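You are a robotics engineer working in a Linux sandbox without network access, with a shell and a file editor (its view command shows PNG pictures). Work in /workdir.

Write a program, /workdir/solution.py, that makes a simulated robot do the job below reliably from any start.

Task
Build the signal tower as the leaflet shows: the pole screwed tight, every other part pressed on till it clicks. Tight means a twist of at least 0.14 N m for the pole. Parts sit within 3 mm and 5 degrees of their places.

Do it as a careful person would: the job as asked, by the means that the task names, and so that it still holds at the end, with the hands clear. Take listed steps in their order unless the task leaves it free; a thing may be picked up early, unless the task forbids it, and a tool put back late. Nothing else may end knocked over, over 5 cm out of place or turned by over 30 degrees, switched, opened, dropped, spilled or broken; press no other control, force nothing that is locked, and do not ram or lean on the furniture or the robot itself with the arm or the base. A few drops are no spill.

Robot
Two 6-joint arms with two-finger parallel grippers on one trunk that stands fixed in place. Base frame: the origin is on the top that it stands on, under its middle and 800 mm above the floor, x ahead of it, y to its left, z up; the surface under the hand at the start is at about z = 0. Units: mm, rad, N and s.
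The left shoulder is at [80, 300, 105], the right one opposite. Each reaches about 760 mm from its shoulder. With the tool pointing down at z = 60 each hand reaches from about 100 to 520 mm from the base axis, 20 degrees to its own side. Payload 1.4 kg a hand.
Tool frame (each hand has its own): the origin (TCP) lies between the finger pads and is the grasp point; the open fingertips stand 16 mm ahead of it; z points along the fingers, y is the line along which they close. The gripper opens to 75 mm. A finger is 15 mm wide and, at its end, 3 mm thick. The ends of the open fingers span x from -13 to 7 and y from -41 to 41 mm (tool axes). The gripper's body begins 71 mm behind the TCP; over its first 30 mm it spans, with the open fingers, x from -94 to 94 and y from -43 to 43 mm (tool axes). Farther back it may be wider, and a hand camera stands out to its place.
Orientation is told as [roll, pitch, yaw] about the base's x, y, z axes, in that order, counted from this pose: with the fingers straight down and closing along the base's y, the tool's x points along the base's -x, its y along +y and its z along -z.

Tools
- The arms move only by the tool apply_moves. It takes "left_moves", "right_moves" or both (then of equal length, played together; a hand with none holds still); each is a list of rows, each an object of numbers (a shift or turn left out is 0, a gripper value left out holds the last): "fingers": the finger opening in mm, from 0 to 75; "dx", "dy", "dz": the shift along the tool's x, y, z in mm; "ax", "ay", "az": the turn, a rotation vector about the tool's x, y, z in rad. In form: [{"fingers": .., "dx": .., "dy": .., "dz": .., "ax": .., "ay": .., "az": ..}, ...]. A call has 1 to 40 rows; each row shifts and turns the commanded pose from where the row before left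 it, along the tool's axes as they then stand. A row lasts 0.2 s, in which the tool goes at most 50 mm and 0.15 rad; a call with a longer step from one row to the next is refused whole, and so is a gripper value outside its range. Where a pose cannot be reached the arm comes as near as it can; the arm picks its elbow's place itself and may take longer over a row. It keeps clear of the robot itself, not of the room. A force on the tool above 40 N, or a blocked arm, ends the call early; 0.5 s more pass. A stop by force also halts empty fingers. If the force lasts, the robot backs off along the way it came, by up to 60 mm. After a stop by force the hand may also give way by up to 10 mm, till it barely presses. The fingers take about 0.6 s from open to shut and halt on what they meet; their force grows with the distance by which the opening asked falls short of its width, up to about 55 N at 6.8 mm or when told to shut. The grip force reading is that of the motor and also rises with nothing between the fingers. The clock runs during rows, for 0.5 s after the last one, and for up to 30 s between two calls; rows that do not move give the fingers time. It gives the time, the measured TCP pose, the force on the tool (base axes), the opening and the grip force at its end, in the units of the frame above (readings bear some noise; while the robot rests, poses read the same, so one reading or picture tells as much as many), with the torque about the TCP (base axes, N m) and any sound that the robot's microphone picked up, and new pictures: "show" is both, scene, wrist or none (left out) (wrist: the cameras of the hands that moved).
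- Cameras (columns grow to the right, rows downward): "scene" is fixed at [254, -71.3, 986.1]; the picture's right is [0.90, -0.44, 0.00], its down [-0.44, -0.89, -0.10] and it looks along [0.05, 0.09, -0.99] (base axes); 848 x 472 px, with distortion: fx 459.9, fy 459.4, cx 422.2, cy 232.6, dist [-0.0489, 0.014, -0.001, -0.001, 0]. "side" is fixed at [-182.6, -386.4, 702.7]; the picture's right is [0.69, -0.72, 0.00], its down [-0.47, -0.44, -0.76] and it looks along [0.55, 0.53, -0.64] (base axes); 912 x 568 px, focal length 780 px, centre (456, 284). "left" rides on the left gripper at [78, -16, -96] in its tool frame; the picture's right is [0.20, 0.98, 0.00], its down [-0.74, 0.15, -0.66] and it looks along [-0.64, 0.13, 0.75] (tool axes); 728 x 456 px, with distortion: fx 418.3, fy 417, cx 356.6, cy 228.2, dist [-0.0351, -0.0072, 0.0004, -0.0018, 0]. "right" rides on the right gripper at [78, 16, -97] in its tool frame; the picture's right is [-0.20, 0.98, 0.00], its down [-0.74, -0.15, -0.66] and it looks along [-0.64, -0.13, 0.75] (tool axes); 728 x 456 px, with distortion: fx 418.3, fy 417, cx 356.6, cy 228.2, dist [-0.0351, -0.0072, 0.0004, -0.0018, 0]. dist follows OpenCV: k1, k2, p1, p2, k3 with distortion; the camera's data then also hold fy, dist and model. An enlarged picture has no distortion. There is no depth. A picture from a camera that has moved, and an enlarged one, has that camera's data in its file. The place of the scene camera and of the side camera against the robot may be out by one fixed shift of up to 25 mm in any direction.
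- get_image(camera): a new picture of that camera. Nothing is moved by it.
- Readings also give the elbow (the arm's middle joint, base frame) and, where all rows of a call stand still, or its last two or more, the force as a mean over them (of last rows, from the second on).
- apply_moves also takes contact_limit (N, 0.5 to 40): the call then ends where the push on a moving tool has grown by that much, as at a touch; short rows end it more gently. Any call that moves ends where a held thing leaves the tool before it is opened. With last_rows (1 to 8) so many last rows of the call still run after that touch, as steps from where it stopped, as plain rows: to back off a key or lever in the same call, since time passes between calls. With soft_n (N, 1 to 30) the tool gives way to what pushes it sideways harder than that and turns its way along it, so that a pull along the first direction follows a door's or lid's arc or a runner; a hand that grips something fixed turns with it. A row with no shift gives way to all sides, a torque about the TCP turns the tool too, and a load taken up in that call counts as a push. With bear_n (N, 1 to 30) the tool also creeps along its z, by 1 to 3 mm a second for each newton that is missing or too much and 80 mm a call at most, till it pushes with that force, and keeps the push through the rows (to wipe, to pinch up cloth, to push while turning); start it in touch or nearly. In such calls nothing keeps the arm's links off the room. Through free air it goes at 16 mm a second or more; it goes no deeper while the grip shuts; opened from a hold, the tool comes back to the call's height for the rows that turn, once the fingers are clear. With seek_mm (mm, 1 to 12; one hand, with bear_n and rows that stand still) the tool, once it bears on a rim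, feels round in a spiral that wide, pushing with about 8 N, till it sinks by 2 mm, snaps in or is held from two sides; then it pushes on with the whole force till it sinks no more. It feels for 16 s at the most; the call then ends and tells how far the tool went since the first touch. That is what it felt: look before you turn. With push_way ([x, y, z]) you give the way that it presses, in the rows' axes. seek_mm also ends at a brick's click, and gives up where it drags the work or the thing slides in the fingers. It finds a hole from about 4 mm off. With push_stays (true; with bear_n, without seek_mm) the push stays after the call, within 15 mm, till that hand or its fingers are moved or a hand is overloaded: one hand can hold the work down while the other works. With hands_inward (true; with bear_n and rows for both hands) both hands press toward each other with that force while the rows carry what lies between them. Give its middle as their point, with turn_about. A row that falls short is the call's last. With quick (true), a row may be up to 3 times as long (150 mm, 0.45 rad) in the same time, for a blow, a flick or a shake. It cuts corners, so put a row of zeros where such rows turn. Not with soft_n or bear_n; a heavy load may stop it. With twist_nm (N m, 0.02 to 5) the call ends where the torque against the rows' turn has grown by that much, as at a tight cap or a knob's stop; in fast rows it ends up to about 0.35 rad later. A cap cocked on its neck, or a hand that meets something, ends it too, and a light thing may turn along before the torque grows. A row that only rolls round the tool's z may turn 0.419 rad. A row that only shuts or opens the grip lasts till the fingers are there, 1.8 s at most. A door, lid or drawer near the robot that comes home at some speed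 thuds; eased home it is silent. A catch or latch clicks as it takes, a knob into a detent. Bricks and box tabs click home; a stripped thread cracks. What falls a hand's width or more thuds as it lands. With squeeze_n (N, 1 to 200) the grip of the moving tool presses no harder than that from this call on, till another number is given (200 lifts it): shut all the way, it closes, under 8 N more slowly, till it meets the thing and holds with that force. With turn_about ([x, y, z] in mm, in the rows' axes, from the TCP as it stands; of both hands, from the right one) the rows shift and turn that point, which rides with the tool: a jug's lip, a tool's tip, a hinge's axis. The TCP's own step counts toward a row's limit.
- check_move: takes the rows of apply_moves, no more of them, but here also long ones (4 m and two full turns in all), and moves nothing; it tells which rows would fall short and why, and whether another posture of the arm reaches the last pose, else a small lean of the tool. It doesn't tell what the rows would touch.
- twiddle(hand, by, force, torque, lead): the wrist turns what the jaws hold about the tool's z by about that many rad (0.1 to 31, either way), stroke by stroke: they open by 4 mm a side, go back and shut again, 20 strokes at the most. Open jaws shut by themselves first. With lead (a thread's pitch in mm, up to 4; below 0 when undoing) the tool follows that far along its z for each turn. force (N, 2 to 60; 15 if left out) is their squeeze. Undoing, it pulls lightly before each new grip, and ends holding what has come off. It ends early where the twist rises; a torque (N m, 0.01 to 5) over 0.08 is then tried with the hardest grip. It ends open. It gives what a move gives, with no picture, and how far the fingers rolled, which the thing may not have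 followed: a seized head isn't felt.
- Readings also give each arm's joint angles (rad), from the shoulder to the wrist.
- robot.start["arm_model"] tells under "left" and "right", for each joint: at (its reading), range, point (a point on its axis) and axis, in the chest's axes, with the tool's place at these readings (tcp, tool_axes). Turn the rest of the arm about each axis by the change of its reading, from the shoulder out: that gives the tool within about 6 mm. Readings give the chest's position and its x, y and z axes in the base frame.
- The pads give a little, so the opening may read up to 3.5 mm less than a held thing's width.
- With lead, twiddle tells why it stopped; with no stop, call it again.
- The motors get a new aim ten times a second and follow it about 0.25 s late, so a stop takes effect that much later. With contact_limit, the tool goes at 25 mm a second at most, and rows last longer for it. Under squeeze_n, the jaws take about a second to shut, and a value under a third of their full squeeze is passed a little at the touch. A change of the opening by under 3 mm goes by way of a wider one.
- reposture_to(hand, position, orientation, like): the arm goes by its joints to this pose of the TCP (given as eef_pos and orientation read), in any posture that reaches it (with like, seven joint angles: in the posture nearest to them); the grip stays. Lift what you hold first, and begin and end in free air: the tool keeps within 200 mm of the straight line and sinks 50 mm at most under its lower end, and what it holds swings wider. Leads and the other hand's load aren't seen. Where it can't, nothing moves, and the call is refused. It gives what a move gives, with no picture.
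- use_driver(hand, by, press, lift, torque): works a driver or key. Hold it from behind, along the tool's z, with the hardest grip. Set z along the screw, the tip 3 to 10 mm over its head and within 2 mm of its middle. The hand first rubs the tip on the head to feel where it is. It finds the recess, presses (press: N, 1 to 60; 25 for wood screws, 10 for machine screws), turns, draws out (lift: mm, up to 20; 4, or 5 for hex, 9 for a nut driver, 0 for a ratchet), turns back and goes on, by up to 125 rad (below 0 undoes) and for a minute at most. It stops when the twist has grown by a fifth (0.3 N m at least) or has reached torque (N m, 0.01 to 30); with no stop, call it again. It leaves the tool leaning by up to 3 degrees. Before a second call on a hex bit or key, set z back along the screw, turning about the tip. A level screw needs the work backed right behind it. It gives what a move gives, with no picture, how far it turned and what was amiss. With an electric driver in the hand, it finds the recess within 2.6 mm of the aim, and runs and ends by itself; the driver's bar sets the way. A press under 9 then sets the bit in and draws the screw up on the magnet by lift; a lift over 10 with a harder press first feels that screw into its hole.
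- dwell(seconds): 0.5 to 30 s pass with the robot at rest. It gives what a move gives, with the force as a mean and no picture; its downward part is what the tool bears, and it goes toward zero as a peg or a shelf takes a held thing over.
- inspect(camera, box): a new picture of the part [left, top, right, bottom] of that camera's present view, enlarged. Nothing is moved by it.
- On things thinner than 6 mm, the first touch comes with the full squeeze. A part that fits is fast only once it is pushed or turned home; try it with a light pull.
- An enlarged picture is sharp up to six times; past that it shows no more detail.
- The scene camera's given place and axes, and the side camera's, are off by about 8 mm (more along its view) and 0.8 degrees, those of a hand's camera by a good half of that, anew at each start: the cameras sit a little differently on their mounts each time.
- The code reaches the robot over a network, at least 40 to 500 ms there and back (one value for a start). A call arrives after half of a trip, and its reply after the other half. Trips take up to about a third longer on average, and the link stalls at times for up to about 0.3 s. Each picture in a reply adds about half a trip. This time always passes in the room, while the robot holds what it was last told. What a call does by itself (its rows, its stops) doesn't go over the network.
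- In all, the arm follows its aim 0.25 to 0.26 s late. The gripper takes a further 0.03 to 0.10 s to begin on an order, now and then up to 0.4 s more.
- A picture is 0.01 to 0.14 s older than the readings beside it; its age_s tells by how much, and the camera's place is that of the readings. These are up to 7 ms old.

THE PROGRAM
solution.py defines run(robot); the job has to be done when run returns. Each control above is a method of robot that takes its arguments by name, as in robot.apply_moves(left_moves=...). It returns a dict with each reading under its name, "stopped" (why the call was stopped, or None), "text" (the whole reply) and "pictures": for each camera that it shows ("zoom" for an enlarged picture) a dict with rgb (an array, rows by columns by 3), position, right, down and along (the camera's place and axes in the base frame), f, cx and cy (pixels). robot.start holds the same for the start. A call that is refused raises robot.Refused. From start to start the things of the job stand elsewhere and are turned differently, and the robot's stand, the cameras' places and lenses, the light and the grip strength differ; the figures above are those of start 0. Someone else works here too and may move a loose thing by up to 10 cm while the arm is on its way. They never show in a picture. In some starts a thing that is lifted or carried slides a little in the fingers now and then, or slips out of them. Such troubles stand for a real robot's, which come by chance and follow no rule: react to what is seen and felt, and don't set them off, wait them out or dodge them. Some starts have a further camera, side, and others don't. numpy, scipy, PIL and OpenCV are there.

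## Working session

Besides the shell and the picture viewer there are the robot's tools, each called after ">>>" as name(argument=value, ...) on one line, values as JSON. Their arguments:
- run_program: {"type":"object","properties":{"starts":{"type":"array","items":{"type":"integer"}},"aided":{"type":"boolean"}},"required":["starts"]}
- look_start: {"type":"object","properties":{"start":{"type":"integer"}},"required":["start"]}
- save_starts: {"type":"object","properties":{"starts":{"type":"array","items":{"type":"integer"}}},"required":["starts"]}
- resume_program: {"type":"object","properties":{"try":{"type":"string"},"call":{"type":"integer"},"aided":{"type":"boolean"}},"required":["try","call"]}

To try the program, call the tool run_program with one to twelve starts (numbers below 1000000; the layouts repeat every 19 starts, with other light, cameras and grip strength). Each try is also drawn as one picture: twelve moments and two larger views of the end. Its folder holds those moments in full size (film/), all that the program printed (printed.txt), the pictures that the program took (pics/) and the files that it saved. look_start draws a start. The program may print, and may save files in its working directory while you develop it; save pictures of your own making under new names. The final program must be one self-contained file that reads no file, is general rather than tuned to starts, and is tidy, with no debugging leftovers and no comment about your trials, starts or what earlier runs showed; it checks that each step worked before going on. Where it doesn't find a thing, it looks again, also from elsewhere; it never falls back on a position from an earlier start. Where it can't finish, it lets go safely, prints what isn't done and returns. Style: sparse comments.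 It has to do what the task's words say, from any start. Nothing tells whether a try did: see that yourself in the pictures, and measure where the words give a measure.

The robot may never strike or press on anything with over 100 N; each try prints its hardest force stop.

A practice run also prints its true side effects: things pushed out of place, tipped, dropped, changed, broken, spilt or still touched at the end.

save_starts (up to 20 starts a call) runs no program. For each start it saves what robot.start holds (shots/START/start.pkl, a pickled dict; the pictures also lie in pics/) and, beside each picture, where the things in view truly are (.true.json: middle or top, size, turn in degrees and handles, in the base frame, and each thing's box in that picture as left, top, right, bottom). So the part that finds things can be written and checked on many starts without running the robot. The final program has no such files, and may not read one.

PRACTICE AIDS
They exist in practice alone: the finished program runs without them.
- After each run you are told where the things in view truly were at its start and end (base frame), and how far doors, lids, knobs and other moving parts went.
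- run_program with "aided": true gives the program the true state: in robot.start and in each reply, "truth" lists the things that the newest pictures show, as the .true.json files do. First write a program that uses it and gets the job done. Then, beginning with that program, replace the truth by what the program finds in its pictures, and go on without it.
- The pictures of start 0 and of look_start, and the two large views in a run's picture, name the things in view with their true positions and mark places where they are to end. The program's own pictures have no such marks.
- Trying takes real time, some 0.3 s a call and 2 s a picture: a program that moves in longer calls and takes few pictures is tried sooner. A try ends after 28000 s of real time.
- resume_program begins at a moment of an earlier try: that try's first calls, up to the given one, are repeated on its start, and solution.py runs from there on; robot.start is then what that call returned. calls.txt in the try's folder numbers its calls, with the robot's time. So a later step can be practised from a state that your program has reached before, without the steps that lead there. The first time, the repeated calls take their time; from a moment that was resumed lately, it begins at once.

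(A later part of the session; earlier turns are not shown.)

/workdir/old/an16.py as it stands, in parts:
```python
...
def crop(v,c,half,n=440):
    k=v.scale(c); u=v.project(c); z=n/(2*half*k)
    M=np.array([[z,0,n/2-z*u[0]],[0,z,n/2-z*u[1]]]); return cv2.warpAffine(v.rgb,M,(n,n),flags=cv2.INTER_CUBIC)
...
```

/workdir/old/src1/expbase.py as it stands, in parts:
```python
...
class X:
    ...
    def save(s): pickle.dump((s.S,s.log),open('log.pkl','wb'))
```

>>> run_program(starts=[119,120,121,122,124,125,126,127,128,133])

```text
start 119: the program ran to its end; ended at 803 s after 595 calls; force stops 0; side effects: none; picture: runs/040_start119/film.png
truly, at the start (base frame, mm): tower foot middle [224.0, 77.0, 17.0], turned -5.0 degrees; pole middle [483.0, 278.0, 43.0], turned 86.0 degrees; terminal unit middle [387.0, 299.0, 31.0], turned 145.0 degrees; green plug-in lamp middle [344.0, 395.0, 16.0], turned 8.0 degrees; green lens middle [173.0, -129.0, 25.0], turned -92.0 degrees; yellow plug-in lamp middle [384.0, 362.0, 28.0], turned -130.0 degrees; yellow lens middle [278.0, -44.0, 36.0], turned 102.0 degrees; red plug-in lamp middle [460.0, 345.0, 28.0], turned -20.0 degrees; red lens middle [466.0, 31.0, 24.0], turned -101.0 degrees; top cover middle [208.0, 284.0, 18.0], turned -75.0 degrees; white diode module middle [390.0, -301.0, 25.0], turned -90.0 degrees; two-stud link middle [390.0, -343.0, 16.0], turned -90.0 degrees; clear spacer middle [390.0, -245.0, 16.0], turned -90.0 degrees; resistor module middle [363.0, -273.0, 10.0], turned 0.0 degrees; lamp board middle [355.0, 314.0, 12.0], turned -89.0 degrees; clear spacer middle [390.0, -245.0, 9.0], turned -90.0 degrees
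truly, at the end (base frame, mm): tower foot middle [224.0, 77.0, 17.0], turned -5.0 degrees; pole middle [224.0, 77.0, 54.0], turned 35.0 degrees; terminal unit middle [224.0, 77.0, 92.0], turned 90.0 degrees; green plug-in lamp middle [224.0, 77.0, 118.0], turned -122.0 degrees; green lens middle [224.0, 77.0, 130.0], turned 145.0 degrees; yellow plug-in lamp middle [224.0, 77.0, 160.0], turned 165.0 degrees; yellow lens middle [224.0, 77.0, 172.0], turned 116.0 degrees; red plug-in lamp middle [224.0, 77.0, 203.0], turned -85.0 degrees; red lens middle [224.0, 77.0, 214.0], turned -74.0 degrees; top cover middle [224.0, 77.0, 241.0], turned 115.0 degrees; speed knob middle [251.0, 584.0, 25.0], turned to -0.0 degrees (shut 0.0, open 180.0); fan switch middle [251.0, 643.0, 24.0], slid to 0.0 (shut 0.0, open 6.0); fan switch module middle [251.0, 640.0, 16.0], turned -90.0 degrees; speed control module middle [251.0, 584.0, 10.0], turned -90.0 degrees; three-stud link middle [279.0, 556.0, 16.0], turned 0.0 degrees; battery block middle [279.0, 682.0, 16.0], turned -90.0 degrees
truly, parts that move: speed knob turns from 0 (shut) to 180 (open) degrees: -0 at the start, -0 to -0 on the way, -0 at the end; fan switch slides from 0 (shut) to 6 (open) mm: 0 at the start, 0 to 0 on the way, 0 at the end; slide switch slides from 0 (shut) to 6 (open) mm: 0 at the start, 0 to 0 on the way, 0 at the end; fan turns from 0 (shut) to 360 (open) degrees: -0 at the start, -0 to -0 on the way, -0 at the end
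The tower is built.

start 120: the program ran to its end; ended at 1036 s after 559 calls; force stops 0; side effects: none; picture: runs/040_start120/film.png
truly, at the start (base frame, mm): tower foot middle [236.0, -18.0, 17.0], turned -108.0 degrees; pole middle [403.0, 172.0, 43.0], turned 118.0 degrees; terminal unit middle [278.0, 161.0, 31.0], turned 77.0 degrees; green plug-in lamp middle [257.0, 317.0, 10.0], turned -179.0 degrees; green lens middle [425.0, -93.0, 24.0], turned -168.0 degrees; yellow plug-in lamp middle [286.0, 226.0, 28.0], turned -78.0 degrees; yellow lens middle [402.0, 49.0, 24.0], turned -148.0 degrees; red plug-in lamp middle [183.0, 146.0, 16.0], turned 107.0 degrees; red lens middle [297.0, -190.0, 36.0], turned -92.0 degrees; top cover middle [193.0, 195.0, 21.0], turned -90.0 degrees; two-stud link middle [415.0, -340.0, 8.0], turned -34.0 degrees; two-stud link middle [442.0, -321.0, 7.0], turned 10.0 degrees; clear spacer middle [340.0, -345.0, 16.0], turned -90.0 degrees; clear spacer middle [340.0, -345.0, 9.0], turned -90.0 degrees; power lead middle [305.0, -300.0, 10.0]; two-stud link middle [433.0, -385.0, 8.0], turned 178.0 degrees
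truly, at the end (base frame, mm): tower foot middle [236.0, -18.0, 17.0], turned -108.0 degrees; pole middle [236.0, -18.0, 54.0], turned 82.0 degrees; terminal unit middle [236.0, -18.0, 92.0], turned 49.0 degrees; green plug-in lamp middle [236.0, -18.0, 118.0], turned -6.0 degrees; green lens middle [236.0, -18.0, 130.0], turned -154.0 degrees; yellow plug-in lamp middle [236.0, -18.0, 160.0], turned -124.0 degrees; yellow lens middle [236.0, -18.0, 172.0], turned -179.0 degrees; red plug-in lamp middle [236.0, -18.0, 203.0], turned 87.0 degrees; red lens middle [236.0, -18.0, 214.0], turned -111.0 degrees; top cover middle [236.0, -18.0, 241.0], turned -116.0 degrees; fan switch module middle [201.0, 540.0, 16.0], turned -90.0 degrees; battery block middle [229.0, 582.0, 16.0], turned -90.0 degrees; speed knob middle [201.0, 484.0, 25.0], turned to 0.0 degrees (shut 0.0, open 180.0); fuse module middle [172.0, -429.0, 9.0], turned -90.0 degrees; buzzer module middle [228.0, -457.0, 9.0], turned -180.0 degrees; speed control module middle [201.0, 484.0, 10.0], turned -90.0 degrees
truly, parts that move: fan turns from 0 (shut) to 360 (open) degrees: -0 at the start, -0 to -0 on the way, -0 at the end; speed knob turns from 0 (shut) to 180 (open) degrees: 0 at the start, 0 to 0 on the way, 0 at the end; fan switch slides from 0 (shut) to 6 (open) mm: 0 at the start, 0 to 0 on the way, 0 at the end; slide switch slides from 0 (shut) to 6 (open) mm: 0 at the start, 0 to 0 on the way, 0 at the end; push button slides from 0 (shut) to 2 (open) mm: -0 at the start, -0 to -0 on the way, -0 at the end
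The tower is built.

start 121: the program ran to its end; ended at 781 s after 538 calls; force stops 0; side effects: none; picture: runs/040_start121/film.png
truly, at the start (base frame, mm): tower foot middle [290.0, 73.0, 17.0], turned -101.0 degrees; pole middle [478.0, 306.0, 43.0], turned -120.0 degrees; terminal unit middle [484.0, 178.0, 26.0], turned 114.0 degrees; green plug-in lamp middle [397.0, 183.0, 16.0], turned -91.0 degrees; green lens middle [284.0, -39.0, 24.0], turned -4.0 degrees; yellow plug-in lamp middle [351.0, 310.0, 28.0], turned 124.0 degrees; yellow lens middle [214.0, -52.0, 30.0], turned 101.0 degrees; red plug-in lamp middle [321.0, 234.0, 28.0], turned 56.0 degrees; red lens middle [374.0, -197.0, 36.0], turned -74.0 degrees; top cover middle [213.0, 214.0, 17.0], turned -41.0 degrees; clear spacer middle [390.0, -295.0, 16.0], turned -90.0 degrees; clear spacer middle [390.0, -295.0, 9.0], turned -90.0 degrees; white diode module middle [390.0, -351.0, 25.0], turned -90.0 degrees; resistor module middle [363.0, -323.0, 10.0], turned 0.0 degrees; lamp board middle [360.0, 266.0, 12.0], turned -90.0 degrees; power lead middle [355.0, -250.0, 10.0]
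truly, at the end (base frame, mm): tower foot middle [290.0, 73.0, 17.0], turned -101.0 degrees; pole middle [290.0, 73.0, 54.0], turned -167.0 degrees; terminal unit middle [290.0, 73.0, 92.0], turned 113.0 degrees; green plug-in lamp middle [290.0, 73.0, 118.0], turned -67.0 degrees; green lens middle [290.0, 73.0, 130.0], turned -34.0 degrees; yellow plug-in lamp middle [290.0, 73.0, 160.0], turned 70.0 degrees; yellow lens middle [290.0, 73.0, 172.0], turned 116.0 degrees; red plug-in lamp middle [290.0, 73.0, 203.0], turned 22.0 degrees; red lens middle [290.0, 73.0, 214.0], turned -56.0 degrees; top cover middle [290.0, 73.0, 241.0], turned -145.0 degrees; fan switch module middle [251.0, 590.0, 16.0], turned -90.0 degrees; speed knob middle [251.0, 534.0, 25.0], turned to -0.0 degrees (shut 0.0, open 180.0); speed control module middle [251.0, 534.0, 10.0], turned -90.0 degrees; battery block middle [279.0, 632.0, 16.0], turned -90.0 degrees; three-stud link middle [279.0, 506.0, 16.0], turned 0.0 degrees; three-stud link middle [307.0, 590.0, 16.0], turned -90.0 degrees
truly, parts that move: fan turns from 0 (shut) to 360 (open) degrees: -0 at the start, -0 to -0 on the way, -0 at the end; speed knob turns from 0 (shut) to 180 (open) degrees: -0 at the start, -0 to -0 on the way, -0 at the end; fan switch slides from 0 (shut) to 6 (open) mm: 0 at the start, 0 to 0 on the way, 0 at the end; slide switch slides from 0 (shut) to 6 (open) mm: 0 at the start, 0 to 0 on the way, 0 at the end
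The tower is built.

start 122: the program ran to its end; ended at 833 s after 557 calls; force stops 0; side effects: none; picture: runs/040_start122/film.png
truly, at the start (base frame, mm): tower foot middle [240.0, 44.0, 17.0], turned -40.0 degrees; pole middle [316.0, 296.0, 43.0], turned 30.0 degrees; terminal unit middle [233.0, 328.0, 28.0], turned 75.0 degrees; green plug-in lamp middle [407.0, 188.0, 28.0], turned -106.0 degrees; green lens middle [407.0, 48.0, 24.0], turned -136.0 degrees; yellow plug-in lamp middle [488.0, 215.0, 28.0], turned 119.0 degrees; yellow lens middle [358.0, -94.0, 36.0], turned -78.0 degrees; red plug-in lamp middle [511.0, 299.0, 16.0], turned -24.0 degrees; red lens middle [343.0, -191.0, 36.0], turned -76.0 degrees; top cover middle [386.0, 264.0, 21.0], turned 121.0 degrees; clear spacer middle [390.0, -295.0, 16.0], turned -90.0 degrees; clear spacer middle [390.0, -295.0, 9.0], turned -90.0 degrees; white diode module middle [390.0, -351.0, 25.0], turned -90.0 degrees; lamp board middle [362.0, 252.0, 12.0], turned -88.0 degrees; resistor module middle [363.0, -323.0, 10.0], turned 0.0 degrees; power lead middle [355.0, -250.0, 10.0]
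truly, at the end (base frame, mm): tower foot middle [240.0, 44.0, 17.0], turned -40.0 degrees; pole middle [240.0, 44.0, 54.0], turned -31.0 degrees; terminal unit middle [240.0, 44.0, 92.0], turned -24.0 degrees; green plug-in lamp middle [240.0, 44.0, 118.0], turned -143.0 degrees; green lens middle [240.0, 44.0, 130.0], turned -118.0 degrees; yellow plug-in lamp middle [240.0, 44.0, 160.0], turned 69.0 degrees; yellow lens middle [240.0, 44.0, 172.0], turned -60.0 degrees; red plug-in lamp middle [240.0, 44.0, 203.0], turned -79.0 degrees; red lens middle [240.0, 44.0, 214.0], turned -33.0 degrees; top cover middle [240.0, 44.0, 241.0], turned 85.0 degrees; fan switch module middle [251.0, 590.0, 16.0], turned -90.0 degrees; speed knob middle [251.0, 534.0, 25.0], turned to -0.0 degrees (shut 0.0, open 180.0); speed control module middle [251.0, 534.0, 10.0], turned -90.0 degrees; battery block middle [279.0, 632.0, 16.0], turned -90.0 degrees; three-stud link middle [279.0, 506.0, 16.0], turned 0.0 degrees; three-stud link middle [307.0, 590.0, 16.0], turned -90.0 degrees
truly, parts that move: speed knob turns from 0 (shut) to 180 (open) degrees: -0 at the start, -0 to -0 on the way, -0 at the end; fan switch slides from 0 (shut) to 6 (open) mm: 0 at the start, 0 to 0 on the way, 0 at the end; fan turns from 0 (shut) to 360 (open) degrees: -0 at the start, -0 to -0 on the way, -0 at the end; slide switch slides from 0 (shut) to 6 (open) mm: 0 at the start, 0 to 0 on the way, 0 at the end
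The tower is built.

start 124: the program ran to its end; ended at 941 s after 657 calls; force stops 0; side effects: none; picture: runs/040_start124/film.png
truly, at the start (base frame, mm): tower foot middle [385.0, 24.0, 17.0], turned 87.0 degrees; pole middle [176.0, 204.0, 12.0], turned 99.0 degrees; terminal unit middle [372.0, 246.0, 31.0], turned 152.0 degrees; green plug-in lamp middle [470.0, 362.0, 8.0], turned 39.0 degrees; green lens middle [483.0, -182.0, 36.0], turned 64.0 degrees; yellow plug-in lamp middle [467.0, 279.0, 28.0], turned -10.0 degrees; yellow lens middle [222.0, -60.0, 30.0], turned 58.0 degrees; red plug-in lamp middle [475.0, 201.0, 28.0], turned -67.0 degrees; red lens middle [320.0, -189.0, 36.0], turned 40.0 degrees; top cover middle [296.0, 324.0, 21.0], turned -130.0 degrees; clear spacer middle [390.0, -295.0, 16.0], turned -90.0 degrees; clear spacer middle [390.0, -295.0, 9.0], turned -90.0 degrees; white diode module middle [390.0, -351.0, 25.0], turned -90.0 degrees; resistor module middle [363.0, -323.0, 10.0], turned 0.0 degrees; power lead middle [355.0, -250.0, 10.0]; lamp board middle [349.0, 258.0, 12.0], turned -87.0 degrees
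truly, at the end (base frame, mm): tower foot middle [332.0, 84.0, 17.0], turned 95.0 degrees; pole middle [332.0, 84.0, 54.0], turned -83.0 degrees; terminal unit middle [332.0, 84.0, 92.0], turned 116.0 degrees; green plug-in lamp middle [332.0, 84.0, 118.0], turned -111.0 degrees; green lens middle [332.0, 84.0, 130.0], turned 79.0 degrees; yellow plug-in lamp middle [332.0, 84.0, 160.0], turned -39.0 degrees; yellow lens middle [332.0, 84.0, 172.0], turned 68.0 degrees; red plug-in lamp middle [332.0, 84.0, 203.0], turned -94.0 degrees; red lens middle [332.0, 84.0, 214.0], turned 72.0 degrees; top cover middle [332.0, 84.0, 241.0], turned -118.0 degrees; fan switch module middle [251.0, 590.0, 16.0], turned -90.0 degrees; speed knob middle [251.0, 534.0, 25.0], turned to -0.0 degrees (shut 0.0, open 180.0); speed control module middle [251.0, 534.0, 10.0], turned -90.0 degrees; battery block middle [279.0, 632.0, 16.0], turned -90.0 degrees; three-stud link middle [279.0, 506.0, 16.0], turned 0.0 degrees; three-stud link middle [307.0, 590.0, 16.0], turned -90.0 degrees
truly, parts that move: speed knob turns from 0 (shut) to 180 (open) degrees: -0 at the start, -0 to -0 on the way, -0 at the end; fan switch slides from 0 (shut) to 6 (open) mm: 0 at the start, 0 to 0 on the way, 0 at the end; fan turns from 0 (shut) to 360 (open) degrees: -0 at the start, -0 to -0 on the way, -0 at the end; slide switch slides from 0 (shut) to 6 (open) mm: 0 at the start, 0 to 0 on the way, 0 at the end
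finding the foot: the foot is not where it was
The tower is built.

start 125: the program ran to its end; ended at 990 s after 576 calls; force stops 0; side effects: none; picture: runs/040_start125/film.png
truly, at the start (base frame, mm): tower foot middle [319.0, 33.0, 17.0], turned 96.0 degrees; pole middle [222.0, 282.0, 43.0], turned -176.0 degrees; terminal unit middle [303.0, 292.0, 31.0], turned -167.0 degrees; green plug-in lamp middle [366.0, 302.0, 28.0], turned 1.0 degrees; green lens middle [410.0, -88.0, 36.0], turned -26.0 degrees; yellow plug-in lamp middle [478.0, 237.0, 20.0], turned 93.0 degrees; yellow lens middle [440.0, 79.0, 24.0], turned -80.0 degrees; red plug-in lamp middle [486.0, 204.0, 28.0], turned -133.0 degrees; red lens middle [244.0, -109.0, 36.0], turned -48.0 degrees; top cover middle [333.0, 182.0, 21.0], turned 172.0 degrees; clear spacer middle [390.0, -295.0, 16.0], turned -90.0 degrees; clear spacer middle [390.0, -295.0, 9.0], turned -90.0 degrees; white diode module middle [390.0, -351.0, 25.0], turned -90.0 degrees; resistor module middle [363.0, -323.0, 10.0], turned 0.0 degrees; power lead middle [355.0, -250.0, 10.0]; two-stud link middle [465.0, -290.0, 8.0], turned -34.0 degrees
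truly, at the end (base frame, mm): tower foot middle [319.0, 33.0, 17.0], turned 96.0 degrees; pole middle [319.0, 33.0, 54.0], turned 116.0 degrees; terminal unit middle [319.0, 33.0, 92.0], turned 129.0 degrees; green plug-in lamp middle [319.0, 33.0, 118.0], turned -46.0 degrees; green lens middle [319.0, 33.0, 130.0], turned -46.0 degrees; yellow plug-in lamp middle [319.0, 33.0, 160.0], turned 77.0 degrees; yellow lens middle [319.0, 33.0, 172.0], turned -98.0 degrees; red plug-in lamp middle [319.0, 33.0, 203.0], turned -174.0 degrees; red lens middle [319.0, 33.0, 214.0], turned -29.0 degrees; top cover middle [319.0, 33.0, 241.0], turned 128.0 degrees; fan switch module middle [251.0, 590.0, 16.0], turned -90.0 degrees; speed knob middle [251.0, 534.0, 25.0], turned to -0.0 degrees (shut 0.0, open 180.0); speed control module middle [251.0, 534.0, 10.0], turned -90.0 degrees; battery block middle [279.0, 632.0, 16.0], turned -90.0 degrees; three-stud link middle [279.0, 506.0, 16.0], turned 0.0 degrees; three-stud link middle [307.0, 590.0, 16.0], turned -90.0 degrees
truly, parts that move: speed knob turns from 0 (shut) to 180 (open) degrees: -0 at the start, -0 to -0 on the way, -0 at the end; fan turns from 0 (shut) to 360 (open) degrees: -0 at the start, -0 to -0 on the way, -0 at the end; fan switch slides from 0 (shut) to 6 (open) mm: 0 at the start, 0 to 0 on the way, 0 at the end; slide switch slides from 0 (shut) to 6 (open) mm: 0 at the start, 0 to 0 on the way, 0 at the end
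putting on the terminal unit: it is not in sight
The tower is built.

start 126: the program ran to its end; ended at 734 s after 520 calls; force stops 0; side effects: none; picture: runs/040_start126/film.png
truly, at the start (base frame, mm): tower foot middle [387.0, 138.0, 17.0], turned 97.0 degrees; pole middle [398.0, 370.0, 43.0], turned -14.0 degrees; terminal unit middle [334.0, 276.0, 31.0], turned -132.0 degrees; green plug-in lamp middle [347.0, 398.0, 13.0], turned -76.0 degrees; green lens middle [446.0, 5.0, 24.0], turned -23.0 degrees; yellow plug-in lamp middle [290.0, 343.0, 28.0], turned 7.0 degrees; yellow lens middle [318.0, -75.0, 36.0], turned 16.0 degrees; red plug-in lamp middle [207.0, 283.0, 16.0], turned -109.0 degrees; red lens middle [333.0, 6.0, 24.0], turned -28.0 degrees; top cover middle [231.0, 384.0, 17.0], turned -48.0 degrees; white diode module middle [390.0, -301.0, 25.0], turned -90.0 degrees; two-stud link middle [390.0, -343.0, 16.0], turned -90.0 degrees; clear spacer middle [390.0, -245.0, 16.0], turned -90.0 degrees; resistor module middle [363.0, -273.0, 10.0], turned 0.0 degrees; lamp board middle [360.0, 316.0, 12.0], turned -90.0 degrees; clear spacer middle [390.0, -245.0, 9.0], turned -90.0 degrees
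truly, at the end (base frame, mm): tower foot middle [387.0, 138.0, 17.0], turned 97.0 degrees; pole middle [387.0, 138.0, 54.0], turned -63.0 degrees; terminal unit middle [387.0, 138.0, 92.0], turned -147.0 degrees; green plug-in lamp middle [387.0, 138.0, 118.0], turned -13.0 degrees; green lens middle [387.0, 138.0, 130.0], turned -9.0 degrees; yellow plug-in lamp middle [387.0, 138.0, 160.0], turned -46.0 degrees; yellow lens middle [387.0, 138.0, 172.0], turned -10.0 degrees; red plug-in lamp middle [387.0, 138.0, 203.0], turned -180.0 degrees; red lens middle [387.0, 138.0, 214.0], turned 4.0 degrees; top cover middle [387.0, 138.0, 241.0], turned -162.0 degrees; speed control module middle [251.0, 584.0, 10.0], turned -90.0 degrees; three-stud link middle [279.0, 556.0, 16.0], turned 0.0 degrees; reed switch module middle [251.0, 472.0, 16.0], turned -90.0 degrees; battery block middle [279.0, 514.0, 16.0], turned -90.0 degrees; fan middle [335.0, 556.0, 40.0], turned to -0.0 degrees (shut 0.0, open 360.0); meter module middle [335.0, 612.0, 13.0], turned 0.0 degrees
truly, parts that move: fan turns from 0 (shut) to 360 (open) degrees: -0 at the start, -0 to -0 on the way, -0 at the end; speed knob turns from 0 (shut) to 180 (open) degrees: -0 at the start, -0 to -0 on the way, -0 at the end
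The tower is built.

start 127: the program ran to its end; ended at 803 s after 550 calls; force stops 0; side effects: none; picture: runs/040_start127/film.png
truly, at the start (base frame, mm): tower foot middle [307.0, 42.0, 17.0], turned 178.0 degrees; pole middle [273.0, 250.0, 43.0], turned -96.0 degrees; terminal unit middle [384.0, 213.0, 31.0], turned 123.0 degrees; green plug-in lamp middle [238.0, 289.0, 28.0], turned 137.0 degrees; green lens middle [474.0, -14.0, 24.0], turned -101.0 degrees; yellow plug-in lamp middle [288.0, 184.0, 16.0], turned -88.0 degrees; yellow lens middle [203.0, -135.0, 31.0], turned -84.0 degrees; red plug-in lamp middle [404.0, 314.0, 28.0], turned 127.0 degrees; red lens middle [328.0, -200.0, 36.0], turned -123.0 degrees; top cover middle [233.0, 193.0, 17.0], turned 108.0 degrees; clear spacer middle [390.0, -295.0, 16.0], turned -90.0 degrees; clear spacer middle [390.0, -295.0, 9.0], turned -90.0 degrees; white diode module middle [390.0, -351.0, 25.0], turned -90.0 degrees; resistor module middle [363.0, -323.0, 10.0], turned 0.0 degrees; lamp board middle [360.0, 266.0, 12.0], turned -90.0 degrees; power lead middle [355.0, -250.0, 10.0]
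truly, at the end (base frame, mm): tower foot middle [308.0, 42.0, 17.0], turned 178.0 degrees; pole middle [308.0, 42.0, 54.0], turned -133.0 degrees; terminal unit middle [308.0, 42.0, 92.0], turned 96.0 degrees; green plug-in lamp middle [308.0, 42.0, 118.0], turned 69.0 degrees; green lens middle [308.0, 42.0, 130.0], turned -94.0 degrees; yellow plug-in lamp middle [308.0, 42.0, 160.0], turned -113.0 degrees; yellow lens middle [308.0, 42.0, 172.0], turned -22.0 degrees; red plug-in lamp middle [308.0, 42.0, 203.0], turned 80.0 degrees; red lens middle [308.0, 42.0, 214.0], turned -112.0 degrees; top cover middle [308.0, 42.0, 241.0], turned 158.0 degrees; fan switch module middle [251.0, 590.0, 16.0], turned -90.0 degrees; speed knob middle [251.0, 534.0, 25.0], turned to -0.0 degrees (shut 0.0, open 180.0); speed control module middle [251.0, 534.0, 10.0], turned -90.0 degrees; battery block middle [279.0, 632.0, 16.0], turned -90.0 degrees; three-stud link middle [307.0, 590.0, 16.0], turned -90.0 degrees; three-stud link middle [279.0, 506.0, 16.0], turned 0.0 degrees
truly, parts that move: speed knob turns from 0 (shut) to 180 (open) degrees: -0 at the start, -0 to -0 on the way, -0 at the end; fan switch slides from 0 (shut) to 6 (open) mm: 0 at the start, 0 to 0 on the way, 0 at the end; slide switch slides from 0 (shut) to 6 (open) mm: 0 at the start, 0 to 0 on the way, 0 at the end; fan turns from 0 (shut) to 360 (open) degrees: -0 at the start, -0 to -0 on the way, -0 at the end
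The tower is built.

start 128: the program ran to its end; ended at 760 s after 528 calls; force stops 0; side effects: none; picture: runs/040_start128/film.png
truly, at the start (base frame, mm): tower foot middle [275.0, 13.0, 17.0], turned -90.0 degrees; pole middle [350.0, 284.0, 43.0], turned 92.0 degrees; terminal unit middle [324.0, 179.0, 31.0], turned -18.0 degrees; green plug-in lamp middle [421.0, 132.0, 16.0], turned -15.0 degrees; green lens middle [305.0, -129.0, 36.0], turned -147.0 degrees; yellow plug-in lamp middle [249.0, 276.0, 28.0], turned -121.0 degrees; yellow lens middle [161.0, -63.0, 24.0], turned 157.0 degrees; red plug-in lamp middle [335.0, 243.0, 28.0], turned -138.0 degrees; red lens middle [384.0, -9.0, 24.0], turned 108.0 degrees; top cover middle [206.0, 172.0, 21.0], turned 73.0 degrees; two-stud link middle [415.0, -340.0, 8.0], turned -34.0 degrees; two-stud link middle [442.0, -321.0, 7.0], turned 10.0 degrees; clear spacer middle [340.0, -345.0, 16.0], turned -90.0 degrees; power lead middle [305.0, -300.0, 10.0]; two-stud link middle [433.0, -385.0, 8.0], turned 178.0 degrees; white diode module middle [340.0, -401.0, 25.0], turned -90.0 degrees
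truly, at the end (base frame, mm): tower foot middle [275.0, 13.0, 17.0], turned -90.0 degrees; pole middle [275.0, 13.0, 54.0], turned 26.0 degrees; terminal unit middle [275.0, 13.0, 92.0], turned -38.0 degrees; green plug-in lamp middle [275.0, 13.0, 118.0], turned -2.0 degrees; green lens middle [275.0, 13.0, 130.0], turned -130.0 degrees; yellow plug-in lamp middle [275.0, 13.0, 160.0], turned 153.0 degrees; yellow lens middle [275.0, 13.0, 172.0], turned 149.0 degrees; red plug-in lamp middle [275.0, 13.0, 203.0], turned -178.0 degrees; red lens middle [275.0, 13.0, 214.0], turned 106.0 degrees; top cover middle [275.0, 13.0, 241.0], turned 25.0 degrees; fan switch module middle [201.0, 540.0, 16.0], turned -90.0 degrees; battery block middle [229.0, 582.0, 16.0], turned -90.0 degrees; speed knob middle [201.0, 484.0, 25.0], turned to -0.0 degrees (shut 0.0, open 180.0); speed control module middle [201.0, 484.0, 10.0], turned -90.0 degrees; three-stud link middle [257.0, 540.0, 16.0], turned -90.0 degrees; fuse module middle [172.0, -429.0, 9.0], turned -90.0 degrees
truly, parts that move: speed knob turns from 0 (shut) to 180 (open) degrees: -0 at the start, -0 to -0 on the way, -0 at the end; fan switch slides from 0 (shut) to 6 (open) mm: 0 at the start, 0 to 0 on the way, 0 at the end; fan turns from 0 (shut) to 360 (open) degrees: -0 at the start, -0 to -0 on the way, -0 at the end; push button slides from 0 (shut) to 2 (open) mm: -0 at the start, -0 to -0 on the way, -0 at the end
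The tower is built.

start 133: the program ran to its end; ended at 776 s after 565 calls; force stops 0; side effects: none; picture: runs/040_start133/film.png
truly, at the start (base frame, mm): tower foot middle [422.0, 96.0, 17.0], turned 156.0 degrees; pole middle [354.0, 350.0, 31.0], turned 30.0 degrees; terminal unit middle [384.0, 261.0, 31.0], turned 152.0 degrees; green plug-in lamp middle [511.0, 297.0, 16.0], turned -23.0 degrees; green lens middle [264.0, -108.0, 36.0], turned -26.0 degrees; yellow plug-in lamp middle [208.0, 257.0, 16.0], turned 136.0 degrees; yellow lens middle [288.0, -199.0, 36.0], turned 37.0 degrees; red plug-in lamp middle [300.0, 199.0, 28.0], turned -123.0 degrees; red lens middle [400.0, -50.0, 24.0], turned 45.0 degrees; top cover middle [252.0, 327.0, 21.0], turned -19.0 degrees; clear spacer middle [390.0, -295.0, 16.0], turned -90.0 degrees; clear spacer middle [390.0, -295.0, 9.0], turned -90.0 degrees; white diode module middle [390.0, -351.0, 25.0], turned -90.0 degrees; resistor module middle [363.0, -323.0, 10.0], turned 0.0 degrees; lamp board middle [360.0, 266.0, 12.0], turned -90.0 degrees; power lead middle [355.0, -250.0, 10.0]
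truly, at the end (base frame, mm): tower foot middle [422.0, 96.0, 17.0], turned 156.0 degrees; pole middle [422.0, 96.0, 54.0], turned -16.0 degrees; terminal unit middle [422.0, 96.0, 92.0], turned 125.0 degrees; green plug-in lamp middle [422.0, 96.0, 118.0], turned -39.0 degrees; green lens middle [422.0, 96.0, 130.0], turned 15.0 degrees; yellow plug-in lamp middle [422.0, 96.0, 160.0], turned 62.0 degrees; yellow lens middle [422.0, 96.0, 172.0], turned 79.0 degrees; red plug-in lamp middle [422.0, 96.0, 203.0], turned -126.0 degrees; red lens middle [422.0, 96.0, 214.0], turned 66.0 degrees; top cover middle [422.0, 96.0, 241.0], turned -12.0 degrees; fan switch module middle [251.0, 590.0, 16.0], turned -90.0 degrees; speed knob middle [251.0, 534.0, 25.0], turned to -0.0 degrees (shut 0.0, open 180.0); speed control module middle [251.0, 534.0, 10.0], turned -90.0 degrees; battery block middle [279.0, 632.0, 16.0], turned -90.0 degrees; three-stud link middle [307.0, 590.0, 16.0], turned -90.0 degrees; three-stud link middle [279.0, 506.0, 16.0], turned 0.0 degrees
truly, parts that move: speed knob turns from 0 (shut) to 180 (open) degrees: -0 at the start, -0 to -0 on the way, -0 at the end; fan switch slides from 0 (shut) to 6 (open) mm: 0 at the start, 0 to 0 on the way, 0 at the end; fan turns from 0 (shut) to 360 (open) degrees: -0 at the start, -0 to -0 on the way, -0 at the end; slide switch slides from 0 (shut) to 6 (open) mm: 0 at the start, 0 to 0 on the way, 0 at the end
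The tower is built.
```

```bash
cd /workdir && ls runs/040_start124/film && python3 -c "
from PIL import Image, ImageDraw
S=[119,120,121,122,124,125,126,127,128,133]
out=Image.new('RGB',(1600,1125))
for k,s in enumerate(S):
    im=Image.open(f'runs/040_start{s}/film.png')
    for j,box in enumerate([(0,10,320,190),(960,410,1280,590)]):
        out.paste(im.crop(box).resize((400,225),Image.LANCZOS),((k%2)*800+j*400,(k//2)*225))
    ImageDraw.Draw(out).text(((k%2)*800+4,(k//2)*225+4),str(s),fill='yellow')
out.save('v/ends.png')"
for s in 114 117 118; do echo $s; grep "stroke<screw" runs/039_start$s/trace.txt | sed 's/.*Mz \([-0-9.]*\) .*/\1/' | tail -22 | tr '\n' ' '; echo; done
```

```text
00_0s.png
01_49s.png
02_97s.png
03_146s.png
04_203s.png
05_288s.png
06_402s.png
07_599s.png
08_679s.png
09_763s.png
10_881s.png
11_941s.png
114
0.06 0.03 0.01 0.03 0.0 -0.02 -0.03 -0.01 -0.01 0.02 0.03 0.01 0.01 0.06 0.02 0.09 0.1 0.26 0.24 0.32 0.01 -0.03 
117
0.02 0.05 0.09 0.01 0.04 0.03 0.05 0.05 0.04 0.03 -0.01 0.02 0.01 -0.04 0.05 0.02 0.09 0.23 0.22 0.32 0.06 0.01 
118
0.03 0.07 0.05 0.06 0.02 0.02 0.03 0.05 0.04 0.02 -0.02 0.0 0.0 -0.03 -0.01 0.01 0.11 0.2 0.29 0.35 0.0 0.04 
```

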